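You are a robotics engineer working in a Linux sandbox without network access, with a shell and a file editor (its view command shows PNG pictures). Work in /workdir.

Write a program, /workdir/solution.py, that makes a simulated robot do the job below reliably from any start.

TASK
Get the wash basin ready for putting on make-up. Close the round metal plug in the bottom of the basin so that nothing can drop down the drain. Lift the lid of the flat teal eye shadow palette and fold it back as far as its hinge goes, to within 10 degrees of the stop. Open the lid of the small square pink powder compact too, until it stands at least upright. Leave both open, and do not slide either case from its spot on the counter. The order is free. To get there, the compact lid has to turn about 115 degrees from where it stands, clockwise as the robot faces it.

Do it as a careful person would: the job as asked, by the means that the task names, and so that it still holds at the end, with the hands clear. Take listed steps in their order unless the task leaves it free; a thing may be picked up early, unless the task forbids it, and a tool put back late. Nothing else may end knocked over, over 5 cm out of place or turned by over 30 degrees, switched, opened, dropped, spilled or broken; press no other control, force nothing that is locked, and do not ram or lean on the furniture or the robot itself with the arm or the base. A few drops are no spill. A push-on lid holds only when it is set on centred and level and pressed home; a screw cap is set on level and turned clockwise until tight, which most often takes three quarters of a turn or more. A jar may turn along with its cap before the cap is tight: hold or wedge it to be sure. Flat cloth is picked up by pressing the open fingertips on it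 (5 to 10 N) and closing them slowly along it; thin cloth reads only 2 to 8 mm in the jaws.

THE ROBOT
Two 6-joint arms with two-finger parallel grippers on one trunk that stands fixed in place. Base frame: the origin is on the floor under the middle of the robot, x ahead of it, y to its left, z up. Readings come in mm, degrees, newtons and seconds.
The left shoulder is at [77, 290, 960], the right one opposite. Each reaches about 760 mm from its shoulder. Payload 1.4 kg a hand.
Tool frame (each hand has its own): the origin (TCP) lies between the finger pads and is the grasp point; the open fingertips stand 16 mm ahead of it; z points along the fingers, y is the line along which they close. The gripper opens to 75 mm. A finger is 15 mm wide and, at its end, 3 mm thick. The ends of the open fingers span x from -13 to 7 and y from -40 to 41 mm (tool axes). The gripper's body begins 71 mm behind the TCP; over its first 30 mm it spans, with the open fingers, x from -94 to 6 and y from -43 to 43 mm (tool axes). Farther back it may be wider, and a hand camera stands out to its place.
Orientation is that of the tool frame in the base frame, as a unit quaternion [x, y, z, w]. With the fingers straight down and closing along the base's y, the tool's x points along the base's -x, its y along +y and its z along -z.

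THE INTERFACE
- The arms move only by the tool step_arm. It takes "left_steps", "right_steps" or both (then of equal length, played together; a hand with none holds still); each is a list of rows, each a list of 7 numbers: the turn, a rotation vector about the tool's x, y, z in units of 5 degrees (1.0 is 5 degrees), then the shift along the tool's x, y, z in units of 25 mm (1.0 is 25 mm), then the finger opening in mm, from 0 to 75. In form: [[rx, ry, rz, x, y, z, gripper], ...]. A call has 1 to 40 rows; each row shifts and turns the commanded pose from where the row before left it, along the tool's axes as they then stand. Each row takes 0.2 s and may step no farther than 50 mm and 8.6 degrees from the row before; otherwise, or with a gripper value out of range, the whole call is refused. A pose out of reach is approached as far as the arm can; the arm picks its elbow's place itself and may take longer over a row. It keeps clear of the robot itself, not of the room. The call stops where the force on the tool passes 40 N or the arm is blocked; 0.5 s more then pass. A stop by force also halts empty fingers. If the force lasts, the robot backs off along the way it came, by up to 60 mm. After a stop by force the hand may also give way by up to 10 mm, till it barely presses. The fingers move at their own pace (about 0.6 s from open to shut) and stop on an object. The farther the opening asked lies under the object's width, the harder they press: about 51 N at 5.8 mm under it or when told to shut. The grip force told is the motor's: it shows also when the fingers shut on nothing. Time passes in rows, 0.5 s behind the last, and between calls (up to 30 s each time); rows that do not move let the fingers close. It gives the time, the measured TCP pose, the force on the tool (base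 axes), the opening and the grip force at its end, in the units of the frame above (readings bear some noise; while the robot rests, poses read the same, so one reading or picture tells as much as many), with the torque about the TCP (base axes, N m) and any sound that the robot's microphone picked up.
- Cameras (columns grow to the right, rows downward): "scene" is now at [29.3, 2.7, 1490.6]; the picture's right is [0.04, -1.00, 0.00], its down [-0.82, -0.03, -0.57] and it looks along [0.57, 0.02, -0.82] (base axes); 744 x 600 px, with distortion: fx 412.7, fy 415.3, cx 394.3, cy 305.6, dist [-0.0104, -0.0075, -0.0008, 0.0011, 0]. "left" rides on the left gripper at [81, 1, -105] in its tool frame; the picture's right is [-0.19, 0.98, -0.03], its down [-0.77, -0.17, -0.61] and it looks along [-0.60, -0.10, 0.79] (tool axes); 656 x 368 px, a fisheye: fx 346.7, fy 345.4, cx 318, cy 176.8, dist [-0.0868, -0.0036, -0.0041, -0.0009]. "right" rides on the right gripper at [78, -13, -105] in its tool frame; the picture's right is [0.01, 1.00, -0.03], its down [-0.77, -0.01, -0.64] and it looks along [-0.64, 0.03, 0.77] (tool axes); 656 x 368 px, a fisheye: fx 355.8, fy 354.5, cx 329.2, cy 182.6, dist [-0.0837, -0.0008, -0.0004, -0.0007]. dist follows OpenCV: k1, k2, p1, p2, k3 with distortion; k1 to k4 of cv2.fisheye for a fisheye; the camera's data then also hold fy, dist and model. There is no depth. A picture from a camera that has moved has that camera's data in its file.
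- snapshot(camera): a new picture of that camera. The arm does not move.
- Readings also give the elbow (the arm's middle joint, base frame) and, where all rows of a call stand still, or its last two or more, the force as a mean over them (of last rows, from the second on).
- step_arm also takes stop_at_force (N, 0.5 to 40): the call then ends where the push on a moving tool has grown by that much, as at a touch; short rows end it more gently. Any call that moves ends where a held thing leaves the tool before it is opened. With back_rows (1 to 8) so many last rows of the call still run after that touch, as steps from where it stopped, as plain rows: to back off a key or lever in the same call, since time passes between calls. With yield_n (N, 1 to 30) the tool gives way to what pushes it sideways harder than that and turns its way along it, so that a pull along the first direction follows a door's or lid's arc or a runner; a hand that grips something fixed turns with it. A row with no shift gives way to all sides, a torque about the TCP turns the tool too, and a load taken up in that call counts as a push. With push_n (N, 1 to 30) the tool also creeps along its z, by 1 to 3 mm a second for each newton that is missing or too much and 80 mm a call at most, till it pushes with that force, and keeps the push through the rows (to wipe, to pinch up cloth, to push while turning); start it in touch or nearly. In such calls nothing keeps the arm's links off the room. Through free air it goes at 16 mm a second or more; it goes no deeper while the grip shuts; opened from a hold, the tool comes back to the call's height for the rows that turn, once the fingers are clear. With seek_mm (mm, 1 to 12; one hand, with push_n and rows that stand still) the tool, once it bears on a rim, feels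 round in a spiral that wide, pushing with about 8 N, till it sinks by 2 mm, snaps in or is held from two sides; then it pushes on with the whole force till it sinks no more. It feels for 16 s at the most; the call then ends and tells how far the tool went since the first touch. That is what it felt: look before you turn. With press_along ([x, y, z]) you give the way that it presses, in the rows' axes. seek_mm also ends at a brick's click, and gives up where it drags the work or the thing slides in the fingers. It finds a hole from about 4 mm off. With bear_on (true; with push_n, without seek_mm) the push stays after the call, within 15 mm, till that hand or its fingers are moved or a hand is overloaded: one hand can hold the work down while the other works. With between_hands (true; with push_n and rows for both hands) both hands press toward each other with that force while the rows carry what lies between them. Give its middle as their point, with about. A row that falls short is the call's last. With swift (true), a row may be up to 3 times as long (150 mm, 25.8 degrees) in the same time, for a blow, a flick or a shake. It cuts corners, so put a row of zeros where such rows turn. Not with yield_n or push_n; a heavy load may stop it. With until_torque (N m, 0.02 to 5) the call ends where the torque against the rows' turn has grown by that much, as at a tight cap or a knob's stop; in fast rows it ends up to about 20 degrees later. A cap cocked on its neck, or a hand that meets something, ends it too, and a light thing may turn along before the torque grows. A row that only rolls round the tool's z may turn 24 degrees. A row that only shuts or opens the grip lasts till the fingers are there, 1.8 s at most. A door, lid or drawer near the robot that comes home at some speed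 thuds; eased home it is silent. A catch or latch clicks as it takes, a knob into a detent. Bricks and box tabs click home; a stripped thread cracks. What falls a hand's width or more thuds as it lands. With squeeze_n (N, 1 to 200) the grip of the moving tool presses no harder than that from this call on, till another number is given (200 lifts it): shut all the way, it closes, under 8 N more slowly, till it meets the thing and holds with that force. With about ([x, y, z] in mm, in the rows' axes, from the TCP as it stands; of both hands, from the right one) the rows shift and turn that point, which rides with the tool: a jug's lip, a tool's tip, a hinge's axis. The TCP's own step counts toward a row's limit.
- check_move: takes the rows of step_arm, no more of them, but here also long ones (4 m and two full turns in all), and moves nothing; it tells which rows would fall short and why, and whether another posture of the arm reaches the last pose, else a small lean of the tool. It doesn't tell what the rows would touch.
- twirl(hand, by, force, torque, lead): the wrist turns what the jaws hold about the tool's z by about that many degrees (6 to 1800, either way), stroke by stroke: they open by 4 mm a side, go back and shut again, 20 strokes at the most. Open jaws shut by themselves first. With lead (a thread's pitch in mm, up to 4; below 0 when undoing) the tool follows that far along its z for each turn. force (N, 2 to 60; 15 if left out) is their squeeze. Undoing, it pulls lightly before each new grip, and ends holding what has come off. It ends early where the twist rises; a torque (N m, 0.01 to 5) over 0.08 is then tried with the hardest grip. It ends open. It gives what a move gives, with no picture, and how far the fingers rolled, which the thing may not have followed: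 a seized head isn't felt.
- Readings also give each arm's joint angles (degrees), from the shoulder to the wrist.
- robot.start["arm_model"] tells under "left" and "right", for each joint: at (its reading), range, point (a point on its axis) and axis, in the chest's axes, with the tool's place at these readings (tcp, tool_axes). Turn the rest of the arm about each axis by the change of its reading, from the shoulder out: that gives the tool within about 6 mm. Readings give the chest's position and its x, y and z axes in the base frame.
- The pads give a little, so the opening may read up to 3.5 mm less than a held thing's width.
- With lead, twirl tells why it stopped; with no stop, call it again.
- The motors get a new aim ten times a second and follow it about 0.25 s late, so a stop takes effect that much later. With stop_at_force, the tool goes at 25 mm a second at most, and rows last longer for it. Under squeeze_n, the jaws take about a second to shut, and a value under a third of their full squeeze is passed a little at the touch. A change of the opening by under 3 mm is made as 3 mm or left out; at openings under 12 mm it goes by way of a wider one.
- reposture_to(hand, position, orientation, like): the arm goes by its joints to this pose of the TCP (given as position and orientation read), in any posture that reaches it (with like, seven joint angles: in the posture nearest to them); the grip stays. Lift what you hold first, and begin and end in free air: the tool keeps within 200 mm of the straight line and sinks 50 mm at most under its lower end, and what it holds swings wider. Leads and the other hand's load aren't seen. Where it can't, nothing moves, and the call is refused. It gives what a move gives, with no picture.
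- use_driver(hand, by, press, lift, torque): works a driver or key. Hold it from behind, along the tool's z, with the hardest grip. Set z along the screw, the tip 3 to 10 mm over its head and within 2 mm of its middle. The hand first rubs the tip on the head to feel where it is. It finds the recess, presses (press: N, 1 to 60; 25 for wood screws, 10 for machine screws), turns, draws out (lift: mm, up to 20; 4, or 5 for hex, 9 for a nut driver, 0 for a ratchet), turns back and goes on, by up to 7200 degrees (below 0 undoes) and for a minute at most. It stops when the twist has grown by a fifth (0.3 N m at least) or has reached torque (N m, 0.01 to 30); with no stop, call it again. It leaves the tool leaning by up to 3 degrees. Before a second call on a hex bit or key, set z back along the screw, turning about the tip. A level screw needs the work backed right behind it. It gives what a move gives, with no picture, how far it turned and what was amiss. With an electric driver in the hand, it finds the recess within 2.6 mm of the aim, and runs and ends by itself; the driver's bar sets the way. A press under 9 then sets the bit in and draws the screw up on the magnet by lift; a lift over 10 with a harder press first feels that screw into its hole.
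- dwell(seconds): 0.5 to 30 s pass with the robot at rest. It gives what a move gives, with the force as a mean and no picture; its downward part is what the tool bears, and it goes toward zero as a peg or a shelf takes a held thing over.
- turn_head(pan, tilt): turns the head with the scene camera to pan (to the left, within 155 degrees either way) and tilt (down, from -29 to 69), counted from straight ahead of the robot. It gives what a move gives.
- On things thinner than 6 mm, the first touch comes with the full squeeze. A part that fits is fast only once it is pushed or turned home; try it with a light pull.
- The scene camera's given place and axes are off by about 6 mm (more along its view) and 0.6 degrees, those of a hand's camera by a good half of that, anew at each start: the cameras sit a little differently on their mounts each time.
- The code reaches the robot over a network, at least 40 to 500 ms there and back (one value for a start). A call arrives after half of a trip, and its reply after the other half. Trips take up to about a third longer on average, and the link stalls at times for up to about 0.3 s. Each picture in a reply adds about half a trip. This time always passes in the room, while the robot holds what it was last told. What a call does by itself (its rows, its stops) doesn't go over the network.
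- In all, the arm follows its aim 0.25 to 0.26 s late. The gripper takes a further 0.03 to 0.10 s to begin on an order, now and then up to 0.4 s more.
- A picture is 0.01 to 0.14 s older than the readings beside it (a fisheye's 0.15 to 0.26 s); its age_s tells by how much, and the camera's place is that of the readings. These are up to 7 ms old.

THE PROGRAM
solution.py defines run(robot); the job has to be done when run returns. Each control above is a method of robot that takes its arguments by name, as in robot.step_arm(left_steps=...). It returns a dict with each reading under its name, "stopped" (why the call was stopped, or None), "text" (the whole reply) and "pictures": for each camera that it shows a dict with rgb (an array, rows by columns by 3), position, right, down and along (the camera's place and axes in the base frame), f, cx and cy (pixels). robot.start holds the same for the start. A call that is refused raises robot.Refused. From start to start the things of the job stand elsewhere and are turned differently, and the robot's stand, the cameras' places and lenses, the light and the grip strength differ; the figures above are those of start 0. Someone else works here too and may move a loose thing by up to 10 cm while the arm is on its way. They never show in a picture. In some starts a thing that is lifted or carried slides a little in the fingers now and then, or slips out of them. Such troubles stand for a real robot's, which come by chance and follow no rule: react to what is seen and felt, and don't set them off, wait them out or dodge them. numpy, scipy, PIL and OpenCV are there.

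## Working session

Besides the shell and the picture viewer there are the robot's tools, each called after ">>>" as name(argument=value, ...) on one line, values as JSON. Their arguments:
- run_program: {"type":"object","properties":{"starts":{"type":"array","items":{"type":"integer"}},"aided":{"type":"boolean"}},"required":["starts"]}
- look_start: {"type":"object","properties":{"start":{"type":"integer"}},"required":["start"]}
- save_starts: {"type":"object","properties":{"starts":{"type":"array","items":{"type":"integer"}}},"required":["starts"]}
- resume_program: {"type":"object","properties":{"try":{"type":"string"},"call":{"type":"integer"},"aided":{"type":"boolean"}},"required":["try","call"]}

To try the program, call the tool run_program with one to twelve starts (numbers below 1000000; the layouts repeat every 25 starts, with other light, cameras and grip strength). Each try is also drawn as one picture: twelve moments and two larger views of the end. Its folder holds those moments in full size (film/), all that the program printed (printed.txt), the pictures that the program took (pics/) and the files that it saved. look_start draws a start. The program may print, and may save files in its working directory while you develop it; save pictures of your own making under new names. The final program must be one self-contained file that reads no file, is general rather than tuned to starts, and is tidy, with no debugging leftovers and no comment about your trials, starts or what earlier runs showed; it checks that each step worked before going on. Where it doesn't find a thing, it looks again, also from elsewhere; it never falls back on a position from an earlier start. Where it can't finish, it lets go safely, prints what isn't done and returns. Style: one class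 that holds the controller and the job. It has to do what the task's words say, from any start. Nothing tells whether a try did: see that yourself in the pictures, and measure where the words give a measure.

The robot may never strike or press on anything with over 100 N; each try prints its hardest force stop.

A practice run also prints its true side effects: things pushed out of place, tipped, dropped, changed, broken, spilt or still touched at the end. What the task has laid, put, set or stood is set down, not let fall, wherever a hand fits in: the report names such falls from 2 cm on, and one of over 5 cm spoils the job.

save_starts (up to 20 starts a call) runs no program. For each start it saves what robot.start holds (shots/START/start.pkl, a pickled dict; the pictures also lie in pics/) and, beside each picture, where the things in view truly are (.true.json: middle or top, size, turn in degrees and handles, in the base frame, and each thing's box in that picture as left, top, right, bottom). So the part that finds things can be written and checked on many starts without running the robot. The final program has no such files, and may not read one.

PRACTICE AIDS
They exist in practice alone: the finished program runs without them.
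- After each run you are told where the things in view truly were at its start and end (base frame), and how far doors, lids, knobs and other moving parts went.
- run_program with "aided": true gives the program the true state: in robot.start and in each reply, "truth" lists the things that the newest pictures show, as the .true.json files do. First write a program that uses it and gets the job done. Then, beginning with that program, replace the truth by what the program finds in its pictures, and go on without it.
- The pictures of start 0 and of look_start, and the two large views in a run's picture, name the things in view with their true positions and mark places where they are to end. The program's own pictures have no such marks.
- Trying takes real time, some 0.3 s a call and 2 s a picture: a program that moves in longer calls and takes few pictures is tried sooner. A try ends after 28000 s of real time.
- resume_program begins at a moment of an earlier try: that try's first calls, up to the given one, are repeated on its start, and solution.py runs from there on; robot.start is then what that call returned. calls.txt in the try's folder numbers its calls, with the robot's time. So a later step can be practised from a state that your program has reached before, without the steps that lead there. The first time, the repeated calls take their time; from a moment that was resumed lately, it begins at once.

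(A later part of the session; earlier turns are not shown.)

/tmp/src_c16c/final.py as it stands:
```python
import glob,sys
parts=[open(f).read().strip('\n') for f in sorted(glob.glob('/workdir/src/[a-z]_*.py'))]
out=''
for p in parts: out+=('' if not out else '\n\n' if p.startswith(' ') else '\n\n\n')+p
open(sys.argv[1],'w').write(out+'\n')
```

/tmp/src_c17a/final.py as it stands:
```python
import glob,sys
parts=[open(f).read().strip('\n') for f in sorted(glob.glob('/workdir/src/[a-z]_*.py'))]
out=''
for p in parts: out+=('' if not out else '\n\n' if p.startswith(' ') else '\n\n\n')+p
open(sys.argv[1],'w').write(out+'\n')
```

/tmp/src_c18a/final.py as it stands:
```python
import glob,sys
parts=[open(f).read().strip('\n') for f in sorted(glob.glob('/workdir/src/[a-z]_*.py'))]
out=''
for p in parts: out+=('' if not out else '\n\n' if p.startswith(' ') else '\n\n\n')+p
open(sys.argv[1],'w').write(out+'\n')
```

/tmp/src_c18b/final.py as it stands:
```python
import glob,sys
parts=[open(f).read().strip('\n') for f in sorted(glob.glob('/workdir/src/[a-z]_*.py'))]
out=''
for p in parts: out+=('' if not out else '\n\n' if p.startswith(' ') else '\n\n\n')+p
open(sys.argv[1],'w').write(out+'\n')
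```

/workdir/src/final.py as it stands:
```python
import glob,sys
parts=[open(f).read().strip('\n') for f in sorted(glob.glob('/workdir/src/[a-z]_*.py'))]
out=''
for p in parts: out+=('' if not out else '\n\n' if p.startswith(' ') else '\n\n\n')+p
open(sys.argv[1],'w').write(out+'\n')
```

>>> run_program(starts=[73,48,333,334,335,336,337,338,339,340,343,344], aided=true)

```text
start 73: the program ran to its end; ended at 608 s after 371 calls; force stops 0; side effects: none; picture: runs/119_start73/film.png
truly, at the start (base frame, mm): basin stopper middle [700.0, 42.0, 709.0], slid to 14.0 (shut 0.0, open 14.0); compact lid middle [638.0, 289.0, 824.0], turned to -0.0 degrees (shut 0.0, open 115.0); compact lid middle [705.0, -204.0, 821.0], turned to -0.0 degrees (shut 0.0, open 115.0); bathroom light switch middle [456.0, 392.0, 1211.0], turned to 50.0 degrees (shut 0.0, open 50.0); tip-out tray middle [501.0, 97.0, 673.0], turned to -0.0 degrees (shut 0.0, open 40.0); fan switch middle [508.0, 388.0, 1201.0], turned to -0.0 degrees (shut 0.0, open 50.0); eye shadow palette middle [639.0, 289.0, 814.0], turned -72.0 degrees
truly, at the end (base frame, mm): basin stopper middle [700.0, 42.0, 695.0], slid to 0.0 (shut 0.0, open 14.0); compact lid middle [637.0, 289.0, 824.0], turned to -0.0 degrees (shut 0.0, open 115.0); compact lid middle [720.0, -164.0, 843.0], turned to 114.9 degrees (shut 0.0, open 115.0); bathroom light switch middle [456.0, 392.0, 1211.0], turned to 50.0 degrees (shut 0.0, open 50.0); fan switch middle [508.0, 388.0, 1201.0], turned to -0.0 degrees (shut 0.0, open 50.0)
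truly, parts that move: basin stopper slides from 0 (shut) to 14 (open) mm: 14 at the start, -0 to 14 on the way, 0 at the end; compact lid turns from 0 (shut) to 115 (open) degrees: -0 at the start, -0 to -0 on the way, -0 at the end; compact lid turns from 0 (shut) to 115 (open) degrees: -0 at the start, -0 to -0 on the way, -0 at the end; bathroom light switch turns from 0 (shut) to 50 (open) degrees: 50 at the start, 50 to 50 on the way, 50 at the end; tip-out tray turns from 0 (shut) to 40 (open) degrees: -0 at the start, -0 to -0 on the way, -0 at the end; fan switch turns from 0 (shut) to 50 (open) degrees: -0 at the start, -0 to -0 on the way, -0 at the end; compact lid turns from 0 (shut) to 115 (open) degrees: -0 at the start, -0 to -0 on the way, -0 at the end; hot basin tap turns from 0 (shut) to 120 (open) degrees: 0 at the start, 0 to 0 on the way, 0 at the end

start 48: the program ran to its end; ended at 513 s after 319 calls; force stops 0; side effects: none; picture: runs/119_start48/film.png
truly, at the start (base frame, mm): basin stopper middle [700.0, 42.0, 709.0], slid to 14.0 (shut 0.0, open 14.0); compact lid middle [638.0, 289.0, 824.0], turned to -0.0 degrees (shut 0.0, open 115.0); compact lid middle [705.0, -204.0, 821.0], turned to -0.0 degrees (shut 0.0, open 115.0); bathroom light switch middle [456.0, 392.0, 1211.0], turned to 50.0 degrees (shut 0.0, open 50.0); fan switch middle [508.0, 388.0, 1201.0], turned to -0.0 degrees (shut 0.0, open 50.0); tip-out tray middle [501.0, 97.0, 673.0], turned to -0.0 degrees (shut 0.0, open 40.0); eye shadow palette middle [638.0, 289.0, 814.0], turned -72.0 degrees
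truly, at the end (base frame, mm): basin stopper middle [700.0, 42.0, 695.0], slid to 0.0 (shut 0.0, open 14.0); compact lid middle [621.0, 273.0, 824.0], turned to -0.0 degrees (shut 0.0, open 115.0); compact lid middle [718.0, -170.0, 845.0], turned to 104.5 degrees (shut 0.0, open 115.0); bathroom light switch middle [456.0, 392.0, 1211.0], turned to 50.0 degrees (shut 0.0, open 50.0); fan switch middle [508.0, 388.0, 1201.0], turned to -0.0 degrees (shut 0.0, open 50.0)
truly, parts that move: basin stopper slides from 0 (shut) to 14 (open) mm: 14 at the start, -0 to 14 on the way, 0 at the end; compact lid turns from 0 (shut) to 115 (open) degrees: -0 at the start, -0 to -0 on the way, -0 at the end; compact lid turns from 0 (shut) to 115 (open) degrees: -0 at the start, -0 to -0 on the way, -0 at the end; bathroom light switch turns from 0 (shut) to 50 (open) degrees: 50 at the start, 50 to 50 on the way, 50 at the end; fan switch turns from 0 (shut) to 50 (open) degrees: -0 at the start, -0 to -0 on the way, -0 at the end; tip-out tray turns from 0 (shut) to 40 (open) degrees: -0 at the start, -0 to -0 on the way, -0 at the end; hot basin tap turns from 0 (shut) to 120 (open) degrees: 0 at the start, 0 to 0 on the way, 0 at the end; cold basin tap turns from 0 (shut) to 120 (open) degrees: 0 at the start, 0 to 0 on the way, 0 at the end

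start 333: the program ran to its end; ended at 487 s after 309 calls; force stops 0; side effects: none; picture: runs/119_start333/film.png
truly, at the start (base frame, mm): basin stopper middle [593.0, -1.0, 706.0], slid to 14.0 (shut 0.0, open 14.0); compact lid middle [683.0, 240.0, 819.0], turned to -0.0 degrees (shut 0.0, open 115.0); compact lid middle [432.0, -170.0, 819.0], turned to -0.0 degrees (shut 0.0, open 115.0); powder compact middle [432.0, -170.0, 809.0], turned -41.0 degrees; soap pump middle [557.0, -199.0, 977.0], slid to -0.0 (shut 0.0, open 12.0); soap bottle middle [553.0, -205.0, 880.0], turned -156.0 degrees; tip-out tray middle [460.0, 156.0, 670.0], turned to -0.0 degrees (shut 0.0, open 40.0); bath soap box middle [589.0, -280.0, 1060.0], turned -129.0 degrees; small rubber duck middle [623.0, -221.0, 1063.0], turned -159.0 degrees; eye shadow palette middle [682.0, 240.0, 810.0], turned 26.0 degrees; toothbrush middle [669.0, -212.0, 1135.0], turned -39.0 degrees
truly, at the end (base frame, mm): basin stopper middle [593.0, -1.0, 692.0], slid to 0.0 (shut 0.0, open 14.0); compact lid middle [662.0, 289.0, 843.0], turned to 115.0 degrees (shut 0.0, open 115.0); compact lid middle [466.0, -135.0, 840.0], turned to 115.0 degrees (shut 0.0, open 115.0); toothbrush middle [669.0, -212.0, 1135.0], turned -39.0 degrees; bathroom light switch middle [588.0, 426.0, 1208.0], turned to 50.0 degrees (shut 0.0, open 50.0); bath soap box middle [589.0, -280.0, 1060.0], turned -129.0 degrees; fan switch middle [629.0, 393.0, 1199.0], turned to -0.0 degrees (shut 0.0, open 50.0); small rubber duck middle [623.0, -221.0, 1063.0], turned -159.0 degrees; soap pump middle [557.0, -199.0, 977.0], slid to -0.0 (shut 0.0, open 12.0); right mirror door middle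 [548.0, -261.0, 1733.0], slid to 0.0 (shut 0.0, open 225.0)
truly, parts that move: basin stopper slides from 0 (shut) to 14 (open) mm: 14 at the start, -0 to 14 on the way, 0 at the end; compact lid turns from 0 (shut) to 115 (open) degrees: -0 at the start, -0 to -0 on the way, -0 at the end; compact lid turns from 0 (shut) to 115 (open) degrees: -0 at the start, -0 to -0 on the way, -0 at the end; soap pump slides from 0 (shut) to 12 (open) mm: -0 at the start, -0 to -0 on the way, -0 at the end; tip-out tray turns from 0 (shut) to 40 (open) degrees: -0 at the start, -0 to -0 on the way, -0 at the end; bathroom light switch turns from 0 (shut) to 50 (open) degrees: 50 at the start, 50 to 50 on the way, 50 at the end; fan switch turns from 0 (shut) to 50 (open) degrees: -0 at the start, -0 to -0 on the way, -0 at the end; compact lid turns from 0 (shut) to 115 (open) degrees: -0 at the start, -0 to -0 on the way, -0 at the end

start 334: the program ran to its end; ended at 464 s after 292 calls; force stops 0; side effects: none; picture: runs/119_start334/film.png
truly, at the start (base frame, mm): basin stopper middle [623.0, -96.0, 701.0], slid to 14.0 (shut 0.0, open 14.0); compact lid middle [729.0, 208.0, 814.0], turned to -0.0 degrees (shut 0.0, open 115.0); compact lid middle [380.0, -108.0, 814.0], turned to -0.0 degrees (shut 0.0, open 115.0); sprayer trigger middle [280.0, -479.0, 685.0], turned to -0.0 degrees (shut 0.0, open 9.0); bidet sprayer middle [310.0, -500.0, 665.0], turned 129.0 degrees; body lotion bottle middle [108.0, -666.0, 842.0], turned -153.0 degrees; framed picture middle [148.0, -729.0, 923.0], turned -141.0 degrees; bath soap box middle [562.0, -368.0, 1056.0], turned -141.0 degrees; soap pump middle [540.0, -289.0, 973.0], slid to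 -0.0 (shut 0.0, open 12.0); flush lever middle [156.0, -475.0, 685.0], turned to -0.0 degrees (shut 0.0, open 32.0); powder compact middle [380.0, -108.0, 804.0], turned -58.0 degrees; soap bottle middle [535.0, -296.0, 876.0], turned -154.0 degrees; small rubber duck middle [607.0, -317.0, 1059.0], turned -171.0 degrees; tank lid middle [93.0, -674.0, 740.0], turned 129.0 degrees; tip-out tray middle [525.0, 85.0, 665.0], turned to -0.0 degrees (shut 0.0, open 40.0); toothbrush middle [654.0, -318.0, 1131.0], turned -51.0 degrees
truly, at the end (base frame, mm): basin stopper middle [623.0, -96.0, 687.0], slid to 0.0 (shut 0.0, open 14.0); compact lid middle [694.0, 258.0, 841.0], turned to 115.0 degrees (shut 0.0, open 115.0); compact lid middle [421.0, -85.0, 836.0], turned to 115.0 degrees (shut 0.0, open 115.0); toothbrush middle [654.0, -318.0, 1131.0], turned -51.0 degrees; bath soap box middle [562.0, -368.0, 1056.0], turned -141.0 degrees; bathroom light switch middle [706.0, 323.0, 1203.0], turned to 50.0 degrees (shut 0.0, open 50.0); small rubber duck middle [607.0, -317.0, 1059.0], turned -171.0 degrees; right mirror door middle [526.0, -341.0, 1729.0], slid to 0.0 (shut 0.0, open 225.0); fan switch middle [739.0, 282.0, 1194.0], turned to -0.0 degrees (shut 0.0, open 50.0); soap pump middle [540.0, -289.0, 973.0], slid to -0.0 (shut 0.0, open 12.0)
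truly, parts that move: basin stopper slides from 0 (shut) to 14 (open) mm: 14 at the start, -0 to 14 on the way, 0 at the end; compact lid turns from 0 (shut) to 115 (open) degrees: -0 at the start, -0 to -0 on the way, -0 at the end; compact lid turns from 0 (shut) to 115 (open) degrees: -0 at the start, -0 to -0 on the way, -0 at the end; sprayer trigger turns from 0 (shut) to 9 (open) degrees: -0 at the start, -0 to -0 on the way, -0 at the end; soap pump slides from 0 (shut) to 12 (open) mm: -0 at the start, -0 to -0 on the way, -0 at the end; flush lever turns from 0 (shut) to 32 (open) degrees: -0 at the start, -0 to -0 on the way, -0 at the end; tip-out tray turns from 0 (shut) to 40 (open) degrees: -0 at the start, -0 to -0 on the way, -0 at the end; bathroom light switch turns from 0 (shut) to 50 (open) degrees: 50 at the start, 50 to 50 on the way, 50 at the end

start 335: the program ran to its end; ended at 539 s after 327 calls; force stops 0; side effects: none; picture: runs/119_start335/film.png
truly, at the start (base frame, mm): basin stopper middle [619.0, -71.0, 708.0], slid to 14.0 (shut 0.0, open 14.0); compact lid middle [701.0, 201.0, 820.0], turned to -0.0 degrees (shut 0.0, open 115.0); compact lid middle [364.0, -104.0, 820.0], turned to -0.0 degrees (shut 0.0, open 115.0); body lotion pump middle [136.0, -675.0, 954.0], slid to -0.0 (shut 0.0, open 12.0); body lotion bottle middle [144.0, -675.0, 849.0], turned -149.0 degrees; framed picture middle [189.0, -736.0, 930.0], turned -137.0 degrees; sprayer trigger middle [303.0, -477.0, 692.0], turned to -0.0 degrees (shut 0.0, open 9.0); flush lever middle [179.0, -481.0, 692.0], turned to -0.0 degrees (shut 0.0, open 32.0); bidet sprayer middle [334.0, -495.0, 672.0], turned 133.0 degrees; powder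 compact middle [364.0, -104.0, 811.0], turned -133.0 degrees; bath soap box middle [576.0, -346.0, 1062.0], turned -137.0 degrees; tank lid middle [130.0, -685.0, 746.0], turned 133.0 degrees; soap pump middle [589.0, -265.0, 980.0], slid to -0.0 (shut 0.0, open 12.0); soap bottle middle [583.0, -270.0, 882.0], turned -173.0 degrees; tip-out tray middle [508.0, 103.0, 672.0], turned to -0.0 degrees (shut 0.0, open 40.0); small rubber duck middle [617.0, -292.0, 1066.0], turned -167.0 degrees
truly, at the end (base frame, mm): basin stopper middle [619.0, -71.0, 694.0], slid to 0.0 (shut 0.0, open 14.0); compact lid middle [720.0, 150.0, 847.0], turned to 115.0 degrees (shut 0.0, open 115.0); compact lid middle [395.0, -136.0, 843.0], turned to 106.4 degrees (shut 0.0, open 115.0); bathroom light switch middle [672.0, 353.0, 1210.0], turned to 50.0 degrees (shut 0.0, open 50.0); fan switch middle [708.0, 315.0, 1201.0], turned to -0.0 degrees (shut 0.0, open 50.0); toothbrush middle [665.0, -290.0, 1137.0], turned -47.0 degrees; bath soap box middle [576.0, -346.0, 1062.0], turned -137.0 degrees; right mirror door middle [538.0, -322.0, 1735.0], slid to 0.0 (shut 0.0, open 225.0); small rubber duck middle [617.0, -292.0, 1066.0], turned -167.0 degrees
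truly, parts that move: basin stopper slides from 0 (shut) to 14 (open) mm: 14 at the start, -0 to 14 on the way, 0 at the end; compact lid turns from 0 (shut) to 115 (open) degrees: -0 at the start, -0 to -0 on the way, -0 at the end; compact lid turns from 0 (shut) to 115 (open) degrees: -0 at the start, -0 to -0 on the way, -0 at the end; body lotion pump slides from 0 (shut) to 12 (open) mm: -0 at the start, -0 to -0 on the way, -0 at the end; sprayer trigger turns from 0 (shut) to 9 (open) degrees: -0 at the start, -0 to -0 on the way, -0 at the end; flush lever turns from 0 (shut) to 32 (open) degrees: -0 at the start, -0 to -0 on the way, -0 at the end; soap pump slides from 0 (shut) to 12 (open) mm: -0 at the start, -0 to -0 on the way, -0 at the end; tip-out tray turns from 0 (shut) to 40 (open) degrees: -0 at the start, -0 to -0 on the way, -0 at the end

start 336: the program ran to its end; ended at 676 s after 332 calls; force stops 0; side effects: palette was pushed out of place; palette is still touched; palette/lid is still touched; picture: runs/119_start336/film.png
truly, at the start (base frame, mm): basin stopper middle [495.0, 409.0, 706.0], slid to 14.0 (shut 0.0, open 14.0); compact lid middle [454.0, 684.0, 819.0], turned to -0.0 degrees (shut 0.0, open 115.0); compact lid middle [473.0, 177.0, 818.0], turned to -0.0 degrees (shut 0.0, open 115.0); powder compact middle [473.0, 176.0, 809.0], turned 108.0 degrees; tip-out tray middle [291.0, 438.0, 670.0], turned to -0.0 degrees (shut 0.0, open 40.0); soap pump middle [631.0, 218.0, 978.0], slid to -0.0 (shut 0.0, open 12.0); cold basin tap middle [652.0, 334.0, 852.0], turned to 0.0 degrees (shut 0.0, open 120.0); hot basin tap middle [646.0, 444.0, 852.0], turned to 0.0 degrees (shut 0.0, open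 120.0); small rubber duck middle [663.0, 265.0, 1064.0], turned -117.0 degrees; drain lift rod middle [666.0, 390.0, 875.0], slid to -0.0 (shut 0.0, open 20.0); soap bottle middle [632.0, 211.0, 880.0], turned -118.0 degrees; eye shadow palette middle [454.0, 684.0, 810.0], turned 161.0 degrees; fan switch middle [260.0, 728.0, 1199.0], turned to -0.0 degrees (shut 0.0, open 50.0); bathroom light switch middle [208.0, 725.0, 1208.0], turned to 50.0 degrees (shut 0.0, open 50.0); bath soap box middle [677.0, 198.0, 1060.0], turned -87.0 degrees; toothbrush middle [692.0, 302.0, 1135.0], turned 3.0 degrees
truly, at the end (base frame, mm): basin stopper middle [495.0, 409.0, 692.0], slid to 0.0 (shut 0.0, open 14.0); compact lid middle [231.0, -195.0, 1535.0], turned to -0.0 degrees (shut 0.0, open 115.0); compact lid middle [438.0, 166.0, 836.0], turned to 115.0 degrees (shut 0.0, open 115.0); eye shadow palette middle [229.0, -198.0, 1527.0], turned 24.0 degrees; right mirror door middle [634.0, 185.0, 1733.0], slid to 0.0 (shut 0.0, open 225.0)
truly, parts that move: basin stopper slides from 0 (shut) to 14 (open) mm: 14 at the start, -0 to 14 on the way, 0 at the end; compact lid turns from 0 (shut) to 115 (open) degrees: -0 at the start, -0 to -0 on the way, -0 at the end; compact lid turns from 0 (shut) to 115 (open) degrees: -0 at the start, -0 to -0 on the way, 0 at the end; tip-out tray turns from 0 (shut) to 40 (open) degrees: -0 at the start, -0 to -0 on the way, -0 at the end; soap pump slides from 0 (shut) to 12 (open) mm: -0 at the start, -0 to -0 on the way, -0 at the end; cold basin tap turns from 0 (shut) to 120 (open) degrees: 0 at the start, 0 to 0 on the way, 0 at the end; hot basin tap turns from 0 (shut) to 120 (open) degrees: 0 at the start, 0 to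 0 on the way, 0 at the end; drain lift rod slides from 0 (shut) to 20 (open) mm: -0 at the start, -0 to 20 on the way, 20 at the end

start 337: the program ran to its end; ended at 496 s after 302 calls; force stops 0; side effects: none; picture: runs/119_start337/film.png
truly, at the start (base frame, mm): basin stopper middle [627.0, -5.0, 702.0], slid to 14.0 (shut 0.0, open 14.0); compact lid middle [675.0, 276.0, 815.0], turned to -0.0 degrees (shut 0.0, open 115.0); compact lid middle [433.0, -132.0, 814.0], turned to -0.0 degrees (shut 0.0, open 115.0); powder compact middle [434.0, -132.0, 805.0], turned -71.0 degrees; soap pump middle [600.0, -232.0, 974.0], slid to -0.0 (shut 0.0, open 12.0); soap bottle middle [593.0, -236.0, 877.0], turned 174.0 degrees; bath soap box middle [623.0, -284.0, 1057.0], turned -129.0 degrees; small rubber duck middle [656.0, -225.0, 1060.0], turned -159.0 degrees; cold basin tap middle [695.0, -166.0, 848.0], turned to 0.0 degrees (shut 0.0, open 120.0); tip-out tray middle [494.0, 152.0, 666.0], turned to -0.0 degrees (shut 0.0, open 40.0); toothbrush middle [703.0, -216.0, 1132.0], turned -39.0 degrees
truly, at the end (base frame, mm): basin stopper middle [627.0, -5.0, 688.0], slid to 0.0 (shut 0.0, open 14.0); compact lid middle [647.0, 327.0, 843.0], turned to 115.0 degrees (shut 0.0, open 115.0); compact lid middle [470.0, -123.0, 834.0], turned to 115.0 degrees (shut 0.0, open 115.0); bath soap box middle [623.0, -284.0, 1057.0], turned -129.0 degrees; toothbrush middle [703.0, -216.0, 1132.0], turned -39.0 degrees; bathroom light switch middle [623.0, 422.0, 1204.0], turned to 50.0 degrees (shut 0.0, open 50.0); small rubber duck middle [656.0, -225.0, 1060.0], turned -159.0 degrees; fan switch middle [664.0, 389.0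, 1195.0], turned to -0.0 degrees (shut 0.0, open 50.0); soap pump middle [600.0, -232.0, 974.0], slid to -0.0 (shut 0.0, open 12.0)
truly, parts that move: basin stopper slides from 0 (shut) to 14 (open) mm: 14 at the start, -0 to 14 on the way, 0 at the end; compact lid turns from 0 (shut) to 115 (open) degrees: -0 at the start, -0 to -0 on the way, -0 at the end; compact lid turns from 0 (shut) to 115 (open) degrees: -0 at the start, -0 to -0 on the way, -0 at the end; soap pump slides from 0 (shut) to 12 (open) mm: -0 at the start, -0 to -0 on the way, -0 at the end; cold basin tap turns from 0 (shut) to 120 (open) degrees: 0 at the start, 0 to 0 on the way, 0 at the end; tip-out tray turns from 0 (shut) to 40 (open) degrees: -0 at the start, -0 to -0 on the way, -0 at the end; bathroom light switch turns from 0 (shut) to 50 (open) degrees: 50 at the start, 50 to 50 on the way, 50 at the end; fan switch turns from 0 (shut) to 50 (open) degrees: -0 at the start, -0 to -0 on the way, -0 at the end

start 338: the program ran to its end; ended at 646 s after 333 calls; force stops 0; side effects: none; picture: runs/119_start338/film.png
truly, at the start (base frame, mm): basin stopper middle [592.0, -40.0, 704.0], slid to 14.0 (shut 0.0, open 14.0); compact lid middle [680.0, 247.0, 817.0], turned to -0.0 degrees (shut 0.0, open 115.0); compact lid middle [363.0, -113.0, 816.0], turned to -0.0 degrees (shut 0.0, open 115.0); framed picture middle [162.0, -705.0, 923.0], turned -137.0 degrees; body lotion bottle middle [98.0, -615.0, 842.0], turned -101.0 degrees; sprayer trigger middle [276.0, -446.0, 688.0], turned to -0.0 degrees (shut 0.0, open 9.0); bidet sprayer middle [308.0, -464.0, 668.0], turned 133.0 degrees; bath soap box middle [549.0, -316.0, 1058.0],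 turned -137.0 degrees; flush lever middle [153.0, -450.0, 688.0], turned to -0.0 degrees (shut 0.0, open 32.0); soap pump middle [542.0, -268.0, 976.0], slid to -0.0 (shut 0.0, open 12.0); powder compact middle [364.0, -113.0, 807.0], turned -132.0 degrees; soap bottle middle [542.0, -275.0, 878.0], turned -123.0 degrees; tank lid middle [103.0, -654.0, 741.0], turned 133.0 degrees; tip-out tray middle [481.0, 134.0, 668.0], turned to -0.0 degrees (shut 0.0, open 40.0); small rubber duck middle [591.0, -261.0, 1062.0], turned -167.0 degrees; eye shadow palette middle [680.0, 247.0, 807.0], turned 134.0 degrees
truly, at the end (base frame, mm): basin stopper middle [592.0, -40.0, 690.0], slid to -0.0 (shut 0.0, open 14.0); compact lid middle [638.0, 209.0, 845.0], turned to 114.4 degrees (shut 0.0, open 115.0); compact lid middle [396.0, -146.0, 837.0], turned to 115.0 degrees (shut 0.0, open 115.0); bathroom light switch middle [645.0, 384.0, 1206.0], turned to 50.0 degrees (shut 0.0, open 50.0); fan switch middle [681.0, 346.0, 1197.0], turned to -0.0 degrees (shut 0.0, open 50.0); toothbrush middle [638.0, -259.0, 1133.0], turned -47.0 degrees; right mirror door middle [512.0, -291.0, 1731.0], slid to 0.0 (shut 0.0, open 225.0); bath soap box middle [549.0, -316.0, 1058.0], turned -137.0 degrees; small rubber duck middle [591.0, -261.0, 1062.0], turned -167.0 degrees
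truly, parts that move: basin stopper slides from 0 (shut) to 14 (open) mm: 14 at the start, -0 to 14 on the way, -0 at the end; compact lid turns from 0 (shut) to 115 (open) degrees: -0 at the start, -0 to -0 on the way, -0 at the end; compact lid turns from 0 (shut) to 115 (open) degrees: -0 at the start, -0 to -0 on the way, -0 at the end; sprayer trigger turns from 0 (shut) to 9 (open) degrees: -0 at the start, -0 to -0 on the way, -0 at the end; flush lever turns from 0 (shut) to 32 (open) degrees: -0 at the start, -0 to -0 on the way, -0 at the end; soap pump slides from 0 (shut) to 12 (open) mm: -0 at the start, -0 to -0 on the way, -0 at the end; tip-out tray turns from 0 (shut) to 40 (open) degrees: -0 at the start, -0 to -0 on the way, -0 at the end; bathroom light switch turns from 0 (shut) to 50 (open) degrees: 50 at the start, 50 to 50 on the way, 50 at the end

start 339: the program ran to its end; ended at 530 s after 314 calls; force stops 0; side effects: none; picture: runs/119_start339/film.png
truly, at the start (base frame, mm): basin stopper middle [608.0, -11.0, 712.0], slid to 14.0 (shut 0.0, open 14.0); compact lid middle [405.0, -129.0, 824.0], turned to -0.0 degrees (shut 0.0, open 115.0); powder compact middle [405.0, -130.0, 815.0], turned -165.0 degrees; soap pump middle [551.0, -240.0, 983.0], slid to -0.0 (shut 0.0, open 12.0); soap bottle middle [548.0, -247.0, 886.0], turned -145.0 degrees; bath soap box middle [581.0, -288.0, 1066.0], turned -133.0 degrees; small rubber duck middle [619.0, -232.0, 1069.0], turned -163.0 degrees; tip-out tray middle [487.0, 156.0, 676.0], turned to -0.0 degrees (shut 0.0, open 40.0); cold basin tap middle [662.0, -176.0, 858.0], turned to 0.0 degrees (shut 0.0, open 120.0); toothbrush middle [667.0, -227.0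, 1141.0], turned -43.0 degrees; drain lift rod middle [712.0, -148.0, 881.0], slid to -0.0 (shut 0.0, open 20.0); sprayer trigger middle [316.0, -434.0, 696.0], turned to -0.0 degrees (shut 0.0, open 9.0); bidet sprayer middle [349.0, -451.0, 676.0], turned 137.0 degrees; flush lever middle [193.0, -446.0, 696.0], turned to -0.0 degrees (shut 0.0, open 32.0)
truly, at the end (base frame, mm): basin stopper middle [608.0, -11.0, 698.0], slid to 0.0 (shut 0.0, open 14.0); compact lid middle [733.0, 187.0, 849.0], turned to 114.9 degrees (shut 0.0, open 115.0); compact lid middle [415.0, -168.0, 845.0], turned to 115.0 degrees (shut 0.0, open 115.0); bathroom light switch middle [637.0, 415.0, 1214.0], turned to 50.0 degrees (shut 0.0, open 50.0); fan switch middle [674.0, 379.0, 1205.0], turned to -0.0 degrees (shut 0.0, open 50.0); toothbrush middle [667.0, -227.0, 1141.0], turned -43.0 degrees; bath soap box middle [581.0, -288.0, 1066.0], turned -133.0 degrees; small rubber duck middle [619.0, -232.0, 1069.0], turned -163.0 degrees; soap pump middle [551.0, -240.0, 983.0], slid to -0.0 (shut 0.0, open 12.0); right mirror door middle [542.0, -266.0, 1739.0], slid to 0.0 (shut 0.0, open 225.0)
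truly, parts that move: basin stopper slides from 0 (shut) to 14 (open) mm: 14 at the start, -0 to 14 on the way, 0 at the end; compact lid turns from 0 (shut) to 115 (open) degrees: -0 at the start, -0 to -0 on the way, -0 at the end; soap pump slides from 0 (shut) to 12 (open) mm: -0 at the start, -0 to -0 on the way, -0 at the end; tip-out tray turns from 0 (shut) to 40 (open) degrees: -0 at the start, -0 to -0 on the way, -0 at the end; cold basin tap turns from 0 (shut) to 120 (open) degrees: 0 at the start, 0 to 0 on the way, 0 at the end; drain lift rod slides from 0 (shut) to 20 (open) mm: -0 at the start, -0 to 20 on the way, 20 at the end; sprayer trigger turns from 0 (shut) to 9 (open) degrees: -0 at the start, -0 to -0 on the way, -0 at the end; flush lever turns from 0 (shut) to 32 (open) degrees: -0 at the start, -0 to -0 on the way, -0 at the end

start 340: the program ran to its end; ended at 502 s after 311 calls; force stops 0; side effects: none; picture: runs/119_start340/film.png
truly, at the start (base frame, mm): basin stopper middle [636.0, -109.0, 702.0], slid to 14.0 (shut 0.0, open 14.0); compact lid middle [730.0, 193.0, 814.0], turned to -0.0 degrees (shut 0.0, open 115.0); compact lid middle [369.0, -129.0, 815.0], turned to -0.0 degrees (shut 0.0, open 115.0); body lotion pump middle [141.0, -703.0, 946.0], slid to -0.0 (shut 0.0, open 12.0); framed picture middle [192.0, -765.0, 921.0], turned -138.0 degrees; body lotion bottle middle [149.0, -703.0, 841.0], turned -150.0 degrees; soap pump middle [549.0, -321.0, 974.0], slid to -0.0 (shut 0.0, open 12.0); powder compact middle [369.0, -129.0, 805.0], turned -3.0 degrees; sprayer trigger middle [312.0, -508.0, 686.0], turned to -0.0 degrees (shut 0.0, open 9.0); bath soap box middle [588.0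, -384.0, 1056.0], turned -138.0 degrees; flush lever middle [188.0, -510.0, 686.0], turned to -0.0 degrees (shut 0.0, open 32.0); bidet sprayer middle [343.0, -527.0, 666.0], turned 132.0 degrees; soap bottle middle [547.0, -328.0, 876.0], turned -137.0 degrees; tank lid middle [134.0, -712.0, 739.0], turned 132.0 degrees; small rubber duck middle [630.0, -330.0, 1060.0], turned -168.0 degrees; tip-out tray middle [529.0, 67.0, 666.0], turned to -0.0 degrees (shut 0.0, open 40.0)
truly, at the end (base frame, mm): basin stopper middle [636.0, -109.0, 688.0], slid to 0.0 (shut 0.0, open 14.0); compact lid middle [706.0, 144.0, 840.0], turned to 114.9 degrees (shut 0.0, open 115.0); compact lid middle [376.0, -86.0, 837.0], turned to 115.0 degrees (shut 0.0, open 115.0); bathroom light switch middle [698.0, 313.0, 1204.0], turned to 50.0 degrees (shut 0.0, open 50.0); fan switch middle [733.0, 275.0, 1195.0], turned to -0.0 degrees (shut 0.0, open 50.0); toothbrush middle [678.0, -329.0, 1131.0], turned -48.0 degrees
truly, parts that move: basin stopper slides from 0 (shut) to 14 (open) mm: 14 at the start, -0 to 14 on the way, 0 at the end; compact lid turns from 0 (shut) to 115 (open) degrees: -0 at the start, -0 to -0 on the way, -0 at the end; compact lid turns from 0 (shut) to 115 (open) degrees: -0 at the start, -0 to -0 on the way, -0 at the end; body lotion pump slides from 0 (shut) to 12 (open) mm: -0 at the start, -0 to -0 on the way, -0 at the end; soap pump slides from 0 (shut) to 12 (open) mm: -0 at the start, -0 to -0 on the way, -0 at the end; sprayer trigger turns from 0 (shut) to 9 (open) degrees: -0 at the start, -0 to -0 on the way, -0 at the end; flush lever turns from 0 (shut) to 32 (open) degrees: -0 at the start, -0 to -0 on the way, -0 at the end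; tip-out tray turns from 0 (shut) to 40 (open) degrees: -0 at the start, -0 to -0 on the way, -0 at the end

start 343: the program ran to its end; ended at 625 s after 343 calls; force stops 0; side effects: none; picture: runs/119_start343/film.png
truly, at the start (base frame, mm): basin stopper middle [552.0, -23.0, 710.0], slid to 14.0 (shut 0.0, open 14.0); compact lid middle [758.0, 135.0, 825.0], turned to -0.0 degrees (shut 0.0, open 115.0); compact lid middle [314.0, -96.0, 822.0], turned to -0.0 degrees (shut 0.0, open 115.0); soap pump middle [468.0, -222.0, 982.0], slid to -0.0 (shut 0.0, open 12.0); powder compact middle [315.0, -96.0, 813.0], turned -102.0 degrees; soap bottle middle [462.0, -226.0, 885.0], turned -173.0 degrees; bath soap box middle [507.0, -298.0, 1065.0], turned -137.0 degrees; small rubber duck middle [549.0, -244.0, 1068.0], turned -167.0 degrees; cold basin tap middle [595.0, -191.0, 856.0], turned to 0.0 degrees (shut 0.0, open 120.0); toothbrush middle [596.0, -243.0, 1140.0], turned -47.0 degrees; drain lift rod middle [647.0, -166.0, 879.0], slid to -0.0 (shut 0.0, open 20.0); tip-out tray middle [444.0, 152.0, 674.0], turned to -0.0 degrees (shut 0.0, open 40.0); hot basin tap middle [676.0, -117.0, 856.0], turned to 0.0 degrees (shut 0.0, open 120.0); sprayer trigger middle [232.0, -425.0, 694.0], turned to -0.0 degrees (shut 0.0, open 9.0); bidet sprayer middle [263.0, -444.0, 674.0], turned 133.0 degrees
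truly, at the end (base frame, mm): basin stopper middle [552.0, -23.0, 696.0], slid to -0.0 (shut 0.0, open 14.0); compact lid middle [707.0, 136.0, 856.0], turned to 115.0 degrees (shut 0.0, open 115.0); compact lid middle [354.0, -103.0, 842.0], turned to 114.9 degrees (shut 0.0, open 115.0); toothbrush middle [596.0, -243.0, 1140.0], turned -47.0 degrees; bath soap box middle [507.0, -298.0, 1065.0], turned -137.0 degrees; small rubber duck middle [549.0, -244.0, 1068.0], turned -167.0 degrees; bathroom light switch middle [611.0, 400.0, 1212.0], turned to 50.0 degrees (shut 0.0, open 50.0); soap pump middle [468.0, -222.0, 982.0], slid to -0.0 (shut 0.0, open 12.0); fan switch middle [646.0, 362.0, 1203.0], turned to -0.0 degrees (shut 0.0, open 50.0); right mirror door middle [469.0, -273.0, 1738.0], slid to 0.0 (shut 0.0, open 225.0)
truly, parts that move: basin stopper slides from 0 (shut) to 14 (open) mm: 14 at the start, -0 to 14 on the way, -0 at the end; compact lid turns from 0 (shut) to 115 (open) degrees: -0 at the start, -0 to -0 on the way, -0 at the end; compact lid turns from 0 (shut) to 115 (open) degrees: -0 at the start, -0 to -0 on the way, -0 at the end; soap pump slides from 0 (shut) to 12 (open) mm: -0 at the start, -0 to -0 on the way, -0 at the end; cold basin tap turns from 0 (shut) to 120 (open) degrees: 0 at the start, 0 to 0 on the way, 0 at the end; drain lift rod slides from 0 (shut) to 20 (open) mm: -0 at the start, -0 to 20 on the way, 20 at the end; tip-out tray turns from 0 (shut) to 40 (open) degrees: -0 at the start, -0 to -0 on the way, -0 at the end; hot basin tap turns from 0 (shut) to 120 (open) degrees: 0 at the start, 0 to 0 on the way, 0 at the end

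start 344: the program ran to its end; ended at 554 s after 323 calls; force stops 0; side effects: none; picture: runs/119_start344/film.png
truly, at the start (base frame, mm): basin stopper middle [610.0, -15.0, 696.0], slid to 14.0 (shut 0.0, open 14.0); compact lid middle [673.0, 304.0, 809.0], turned to -0.0 degrees (shut 0.0, open 115.0); compact lid middle [383.0, -98.0, 808.0], turned to -0.0 degrees (shut 0.0, open 115.0); powder compact middle [383.0, -97.0, 799.0], turned 43.0 degrees; soap pump middle [528.0, -220.0, 968.0], slid to -0.0 (shut 0.0, open 12.0); soap bottle middle [525.0, -227.0, 870.0], turned -141.0 degrees; eye shadow palette middle [673.0, 304.0, 799.0], turned 144.0 degrees; tip-out tray middle [497.0, 157.0, 660.0], turned to -0.0 degrees (shut 0.0, open 40.0); bath soap box middle [571.0, -291.0, 1050.0], turned -136.0 degrees; small rubber duck middle [612.0, -237.0, 1054.0], turned -166.0 degrees; bathroom light switch middle [658.0, 409.0, 1198.0], turned to 50.0 degrees (shut 0.0, open 50.0); fan switch middle [694.0, 372.0, 1189.0], turned to -0.0 degrees (shut 0.0, open 50.0); cold basin tap middle [657.0, -183.0, 842.0], turned to 0.0 degrees (shut 0.0, open 120.0); toothbrush middle [659.0, -234.0, 1125.0], turned -46.0 degrees
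truly, at the end (base frame, mm): basin stopper middle [610.0, -15.0, 682.0], slid to -0.0 (shut 0.0, open 14.0); compact lid middle [643.0, 258.0, 837.0], turned to 115.0 degrees (shut 0.0, open 115.0); compact lid middle [357.0, -76.0, 827.0], turned to 115.0 degrees (shut 0.0, open 115.0); toothbrush middle [659.0, -234.0, 1125.0], turned -46.0 degrees; bath soap box middle [571.0, -291.0, 1050.0], turned -136.0 degrees; bathroom light switch middle [658.0, 409.0, 1198.0], turned to 50.0 degrees (shut 0.0, open 50.0); small rubber duck middle [612.0, -237.0, 1054.0], turned -166.0 degrees; fan switch middle [694.0, 372.0, 1189.0], turned to -0.0 degrees (shut 0.0, open 50.0); right mirror door middle [533.0, -268.0, 1723.0], slid to 0.0 (shut 0.0, open 225.0); soap pump middle [528.0, -220.0, 968.0], slid to -0.0 (shut 0.0, open 12.0)
truly, parts that move: basin stopper slides from 0 (shut) to 14 (open) mm: 14 at the start, -0 to 14 on the way, -0 at the end; compact lid turns from 0 (shut) to 115 (open) degrees: -0 at the start, -0 to -0 on the way, -0 at the end; compact lid turns from 0 (shut) to 115 (open) degrees: -0 at the start, -0 to -0 on the way, -0 at the end; soap pump slides from 0 (shut) to 12 (open) mm: -0 at the start, -0 to -0 on the way, -0 at the end; tip-out tray turns from 0 (shut) to 40 (open) degrees: -0 at the start, -0 to -0 on the way, -0 at the end; bathroom light switch turns from 0 (shut) to 50 (open) degrees: 50 at the start, 50 to 50 on the way, 50 at the end; fan switch turns from 0 (shut) to 50 (open) degrees: -0 at the start, -0 to -0 on the way, -0 at the end; cold basin tap turns from 0 (shut) to 120 (open) degrees: 0 at the start, 0 to 0 on the way, 0 at the end
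```

```bash
cd /workdir; python src/final.py /workdir/solution.py; for d in runs/119_*; do echo $d; grep "Trying\|Not done\|TEXT\|NOREACH\|FREE\|Error" $d/track.txt | cut -c1-130; for k in compact palette; do grep "SEEN $k" $d/track.txt | tail -1; done; done
```

```text
runs/119_start333
FREE right 0 15.5
SEEN compact lid 116 [6. 1.] 0.0 true 115 off [6. 2. 0.] yaw 1
SEEN palette lid 116 [3. 4.] 3.0 true 115 off [3. 4. 0.] yaw 3
runs/119_start334
SEEN compact lid 115 [ 3. -0.] -2.0 true 115 off [ 4. -1.  0.] yaw -1
SEEN palette lid 116 [-2.  8.] 2.0 true 115 off [-2.  9.  0.] yaw 2
runs/119_start335
107 TEXT stopped in row 8 (right hand): the held thing left the tool; the commanded pose is now the measured one
Trying again, as the compact has slipped from a hand.
SEEN compact lid 106 [ 3. -6.] 1.0 true 106 off [ 3. -5.  0.] yaw 0
SEEN palette lid 115 [ 6. -0.] -0.0 true 115 off [ 6. -1.  0.] yaw -1
runs/119_start336
189 TEXT left hand out of reach, approached as far as the arm can: row 6 (row 6: joint 4 at its end (1 is at the shoulder); short 
190 TEXT left hand out of reach, approached as far as the arm can: row 2 (row 2: joint 4 at its end (1 is at the shoulder); short 
224 TEXT stopped in row 7 (left hand): the arm was blocked; the commanded pose is now the measured one
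226 TEXT left hand out of reach, approached as far as the arm can: row 2 (row 2: joint 3, 4 at its end (1 is at the shoulder); sho
227 TEXT left hand out of reach, approached as far as the arm can: row 5 (row 5: joint 3 at its end (1 is at the shoulder); short 
228 TEXT left hand out of reach, approached as far as the arm can: row 3 (row 3: joint 3 at its end (1 is at the shoulder); short 
Trying again, as the left arm was stopped on its way.
231 TEXT left hand out of reach, approached as far as the arm can: row 3 (row 3: joint 3 at its end (1 is at the shoulder); short 
232 TEXT left hand out of reach, approached as far as the arm can: row 3 (row 3: joint 3 at its end (1 is at the shoulder); short 
233 TEXT left hand out of reach, approached as far as the arm can: row 2 (row 2: joint 3 at its end (1 is at the shoulder); short 
Trying again, as the left arm was stopped on its way.
236 TEXT left hand out of reach, approached as far as the arm can: row 3 (row 3: joint 3 at its end (1 is at the shoulder); short 
237 TEXT left hand out of reach, approached as far as the arm can: row 2 (row 2: joint 3 at its end (1 is at the shoulder); short 
238 TEXT left hand out of reach, approached as far as the arm can: row 2 (row 2: joint 3 at its end (1 is at the shoulder); short 
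Trying again, as the left arm was stopped on its way.
241 TEXT left hand out of reach, approached as far as the arm can: row 2 (row 2: joint 3 at its end (1 is at the shoulder); short 
242 TEXT left hand out of reach, approached as far as the arm can: row 2 (row 2: joint 3 at its end (1 is at the shoulder); short 
243 TEXT left hand out of reach, approached as far as the arm can: row 2 (row 2: joint 3 at its end (1 is at the shoulder); short 
Trying again, as the left arm was stopped on its way.
246 TEXT left hand out of reach, approached as far as the arm can: row 2 (row 2: joint 3 at its end (1 is at the shoulder); short 
247 TEXT left hand out of reach, approached as far as the arm can: row 3 (row 3: joint 3 at its end (1 is at the shoulder); short 
248 TEXT left hand out of reach, approached as far as the arm can: row 4 (row 4: joint 3 at its end (1 is at the shoulder); short 
Trying again, as the left arm was stopped on its way.
251 TEXT left hand out of reach, approached as far as the arm can: row 4 (row 4: joint 3 at its end (1 is at the shoulder); short 
252 TEXT left hand out of reach, approached as far as the arm can: row 4 (row 4: joint 3 at its end (1 is at the shoulder); short 
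253 TEXT left hand out of reach, approached as far as the arm can: row 4 (row 4: joint 3 at its end (1 is at the shoulder); short 
Trying again, as the left arm was stopped on its way.
256 TEXT left hand out of reach, approached as far as the arm can: row 4 (row 4: joint 3 at its end (1 is at the shoulder); short 
257 TEXT left hand out of reach, approached as far as the arm can: row 4 (row 4: joint 3 at its end (1 is at the shoulder); short 
258 TEXT left hand out of reach, approached as far as the arm can: row 4 (row 4: joint 3 at its end (1 is at the shoulder); short 
Trying again, as the left arm was stopped on its way.
261 TEXT left hand out of reach, approached as far as the arm can: row 4 (row 4: joint 3 at its end (1 is at the shoulder); short 
262 TEXT left hand out of reach, approached as far as the arm can: row 4 (row 4: joint 3 at its end (1 is at the shoulder); short 
263 TEXT left hand out of reach, approached as far as the arm can: row 4 (row 4: joint 3 at its end (1 is at the shoulder); short 
265 TEXT left hand out of reach, approached as far as the arm can: row 4 (row 4: joint 3 at its end (1 is at the shoulder); short 
266 TEXT left hand out of reach, approached as far as the arm can: row 3 (row 3: joint 3 at its end (1 is at the shoulder); short 
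267 TEXT left hand out of reach, approached as far as the arm can: row 4 (row 4: joint 3 at its end (1 is at the shoulder); short 
Trying again: opening the palette, as the left arm was stopped on its way.
272 TEXT left hand out of reach, approached as far as the arm can: row 2 (row 2: joint 3 at its end (1 is at the shoulder); short 
275 TEXT left hand out of reach, approached as far as the arm can: row 2 (row 2: joint 3 at its end (1 is at the shoulder); short 
278 TEXT left hand out of reach, approached as far as the arm can: row 2 (row 2: joint 3 at its end (1 is at the shoulder); short 
279 TEXT left hand out of reach, approached as far as the arm can: row 2 (row 2: joint 3 at its end (1 is at the shoulder); short 
280 TEXT left hand out of reach, approached as far as the arm can: row 2 (row 2: joint 3 at its end (1 is at the shoulder); short 
Trying again: opening the palette, as the left arm was stopped on its way.
285 TEXT left hand out of reach, approached as far as the arm can: row 2 (row 2: joint 3 at its end (1 is at the shoulder); short 
288 TEXT left hand out of reach, approached as far as the arm can: row 2 (row 2: joint 3 at its end (1 is at the shoulder); short 
291 TEXT left hand out of reach, approached as far as the arm can: row 3 (row 3: joint 3 at its end (1 is at the shoulder); short 
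292 TEXT left hand out of reach, approached as far as the arm can: row 2 (row 2: joint 3 at its end (1 is at the shoulder); short 
293 TEXT left hand out of reach, approached as far as the arm can: row 2 (row 2: joint 3 at its end (1 is at the shoulder); short 
Not done: opening the palette, as the left arm was stopped on its way.
298 TEXT left hand out of reach, approached as far as the arm can: row 2 (row 2: joint 3 at its end (1 is at the shoulder); short 
301 TEXT left hand out of reach, approached as far as the arm can: row 2 (row 2: joint 3 at its end (1 is at the shoulder); short 
304 TEXT left hand out of reach, approached as far as the arm can: row 2 (row 2: joint 3 at its end (1 is at the shoulder); short 
305 TEXT left hand out of reach, approached as far as the arm can: row 2 (row 2: joint 3 at its end (1 is at the shoulder); short 
306 TEXT left hand out of reach, approached as far as the arm can: row 3 (row 3: joint 3 at its end (1 is at the shoulder); short 
Trying again: putting the shut palette straight, as the left arm was stopped on its way.
311 TEXT left hand out of reach, approached as far as the arm can: row 2 (row 2: joint 3 at its end (1 is at the shoulder); short 
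314 TEXT left hand out of reach, approached as far as the arm can: row 2 (row 2: joint 3 at its end (1 is at the shoulder); short 
317 TEXT left hand out of reach, approached as far as the arm can: row 2 (row 2: joint 3 at its end (1 is at the shoulder); short 
318 TEXT left hand out of reach, approached as far as the arm can: row 3 (row 3: joint 3 at its end (1 is at the shoulder); short 
319 TEXT left hand out of reach, approached as far as the arm can: row 3 (row 3: joint 3 at its end (1 is at the shoulder); short 
Trying again: putting the shut palette straight, as the left arm was stopped on its way.
324 TEXT left hand out of reach, approached as far as the arm can: row 2 (row 2: joint 3 at its end (1 is at the shoulder); short 
327 TEXT left hand out of reach, approached as far as the arm can: row 2 (row 2: joint 3 at its end (1 is at the shoulder); short 
330 TEXT left hand out of reach, approached as far as the arm can: row 2 (row 2: joint 3 at its end (1 is at the shoulder); short 
331 TEXT left hand out of reach, approached as far as the arm can: row 2 (row 2: joint 3 at its end (1 is at the shoulder); short 
332 TEXT left hand out of reach, approached as far as the arm can: row 2 (row 2: joint 3 at its end (1 is at the shoulder); short 
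Not done: putting the shut palette straight, as the left arm was stopped on its way.
SEEN compact lid 110 [4. 2.] 1.0 true 115 off [3. 2. 0.] yaw 1
runs/119_start337
192 TEXT left hand out of reach, approached as far as the arm can: row 8 (row 8: the arm can't take that pose from this posture; s
SEEN compact lid 117 [-2. -3.] -3.0 true 115 off [-2. -3.  0.] yaw -2
SEEN palette lid 115 [-3.  4.] 1.0 true 115 off [-3.  3.  0.] yaw 1
runs/119_start338
106 TEXT stopped in row 17 (right hand): the held thing left the tool; the commanded pose is now the measured one
Trying again, as the compact has slipped from a hand.
Trying again, as the lid doesn't stand as expected.
SEEN compact lid 114 [-0. -6.] 1.0 true 115 off [ 0. -6.  0.] yaw 2
SEEN palette lid 117 [0. 0.] 3.0 true 114 off [-3. -2.  0.] yaw -1
runs/119_start339
SEEN compact lid 115 [-3.  1.] 3.0 true 115 off [-2.  2.  0.] yaw 3
SEEN palette lid 117 [ 7. -3.] -0.0 true 115 off [ 6. -3.  0.] yaw -1
runs/119_start340
SEEN compact lid 115 [ 4. -1.] -1.0 true 115 off [ 3. -1.  0.] yaw -2
SEEN palette lid 117 [ 7. -3.] 3.0 true 115 off [ 5. -5.  0.] yaw 0
runs/119_start343
FREE right 0 13.7
SEEN compact lid 114 [0. 2.] -1.0 true 115 off [0. 3. 0.] yaw -1
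SEEN palette lid 111 [ 3. -4.] -1.0 true 115 off [ 3. -4.  0.] yaw -2
runs/119_start344
SEEN compact lid 115 [ 2. -8.] 0.0 true 115 off [ 2. -8.  0.] yaw 0
SEEN palette lid 117 [3. 0.] 2.0 true 115 off [ 2. -1.  0.] yaw -1
runs/119_start48
70 TEXT right hand out of reach, approached as far as the arm can: row 11 (row 11: the arm is stretched; short by 5.0 mm and 0.0 d
Not done: opening the palette, as the wide open jaws don't go over the palette.
SEEN compact lid 105 [-2. -3.] -4.0 true 104 off [-2. -2.  0.] yaw -4
runs/119_start73
Not done: opening the palette, as the wide open jaws don't go over the palette.
SEEN compact lid 115 [ 1. -1.] -1.0 true 115 off [ 1. -1.  0.] yaw -1
```

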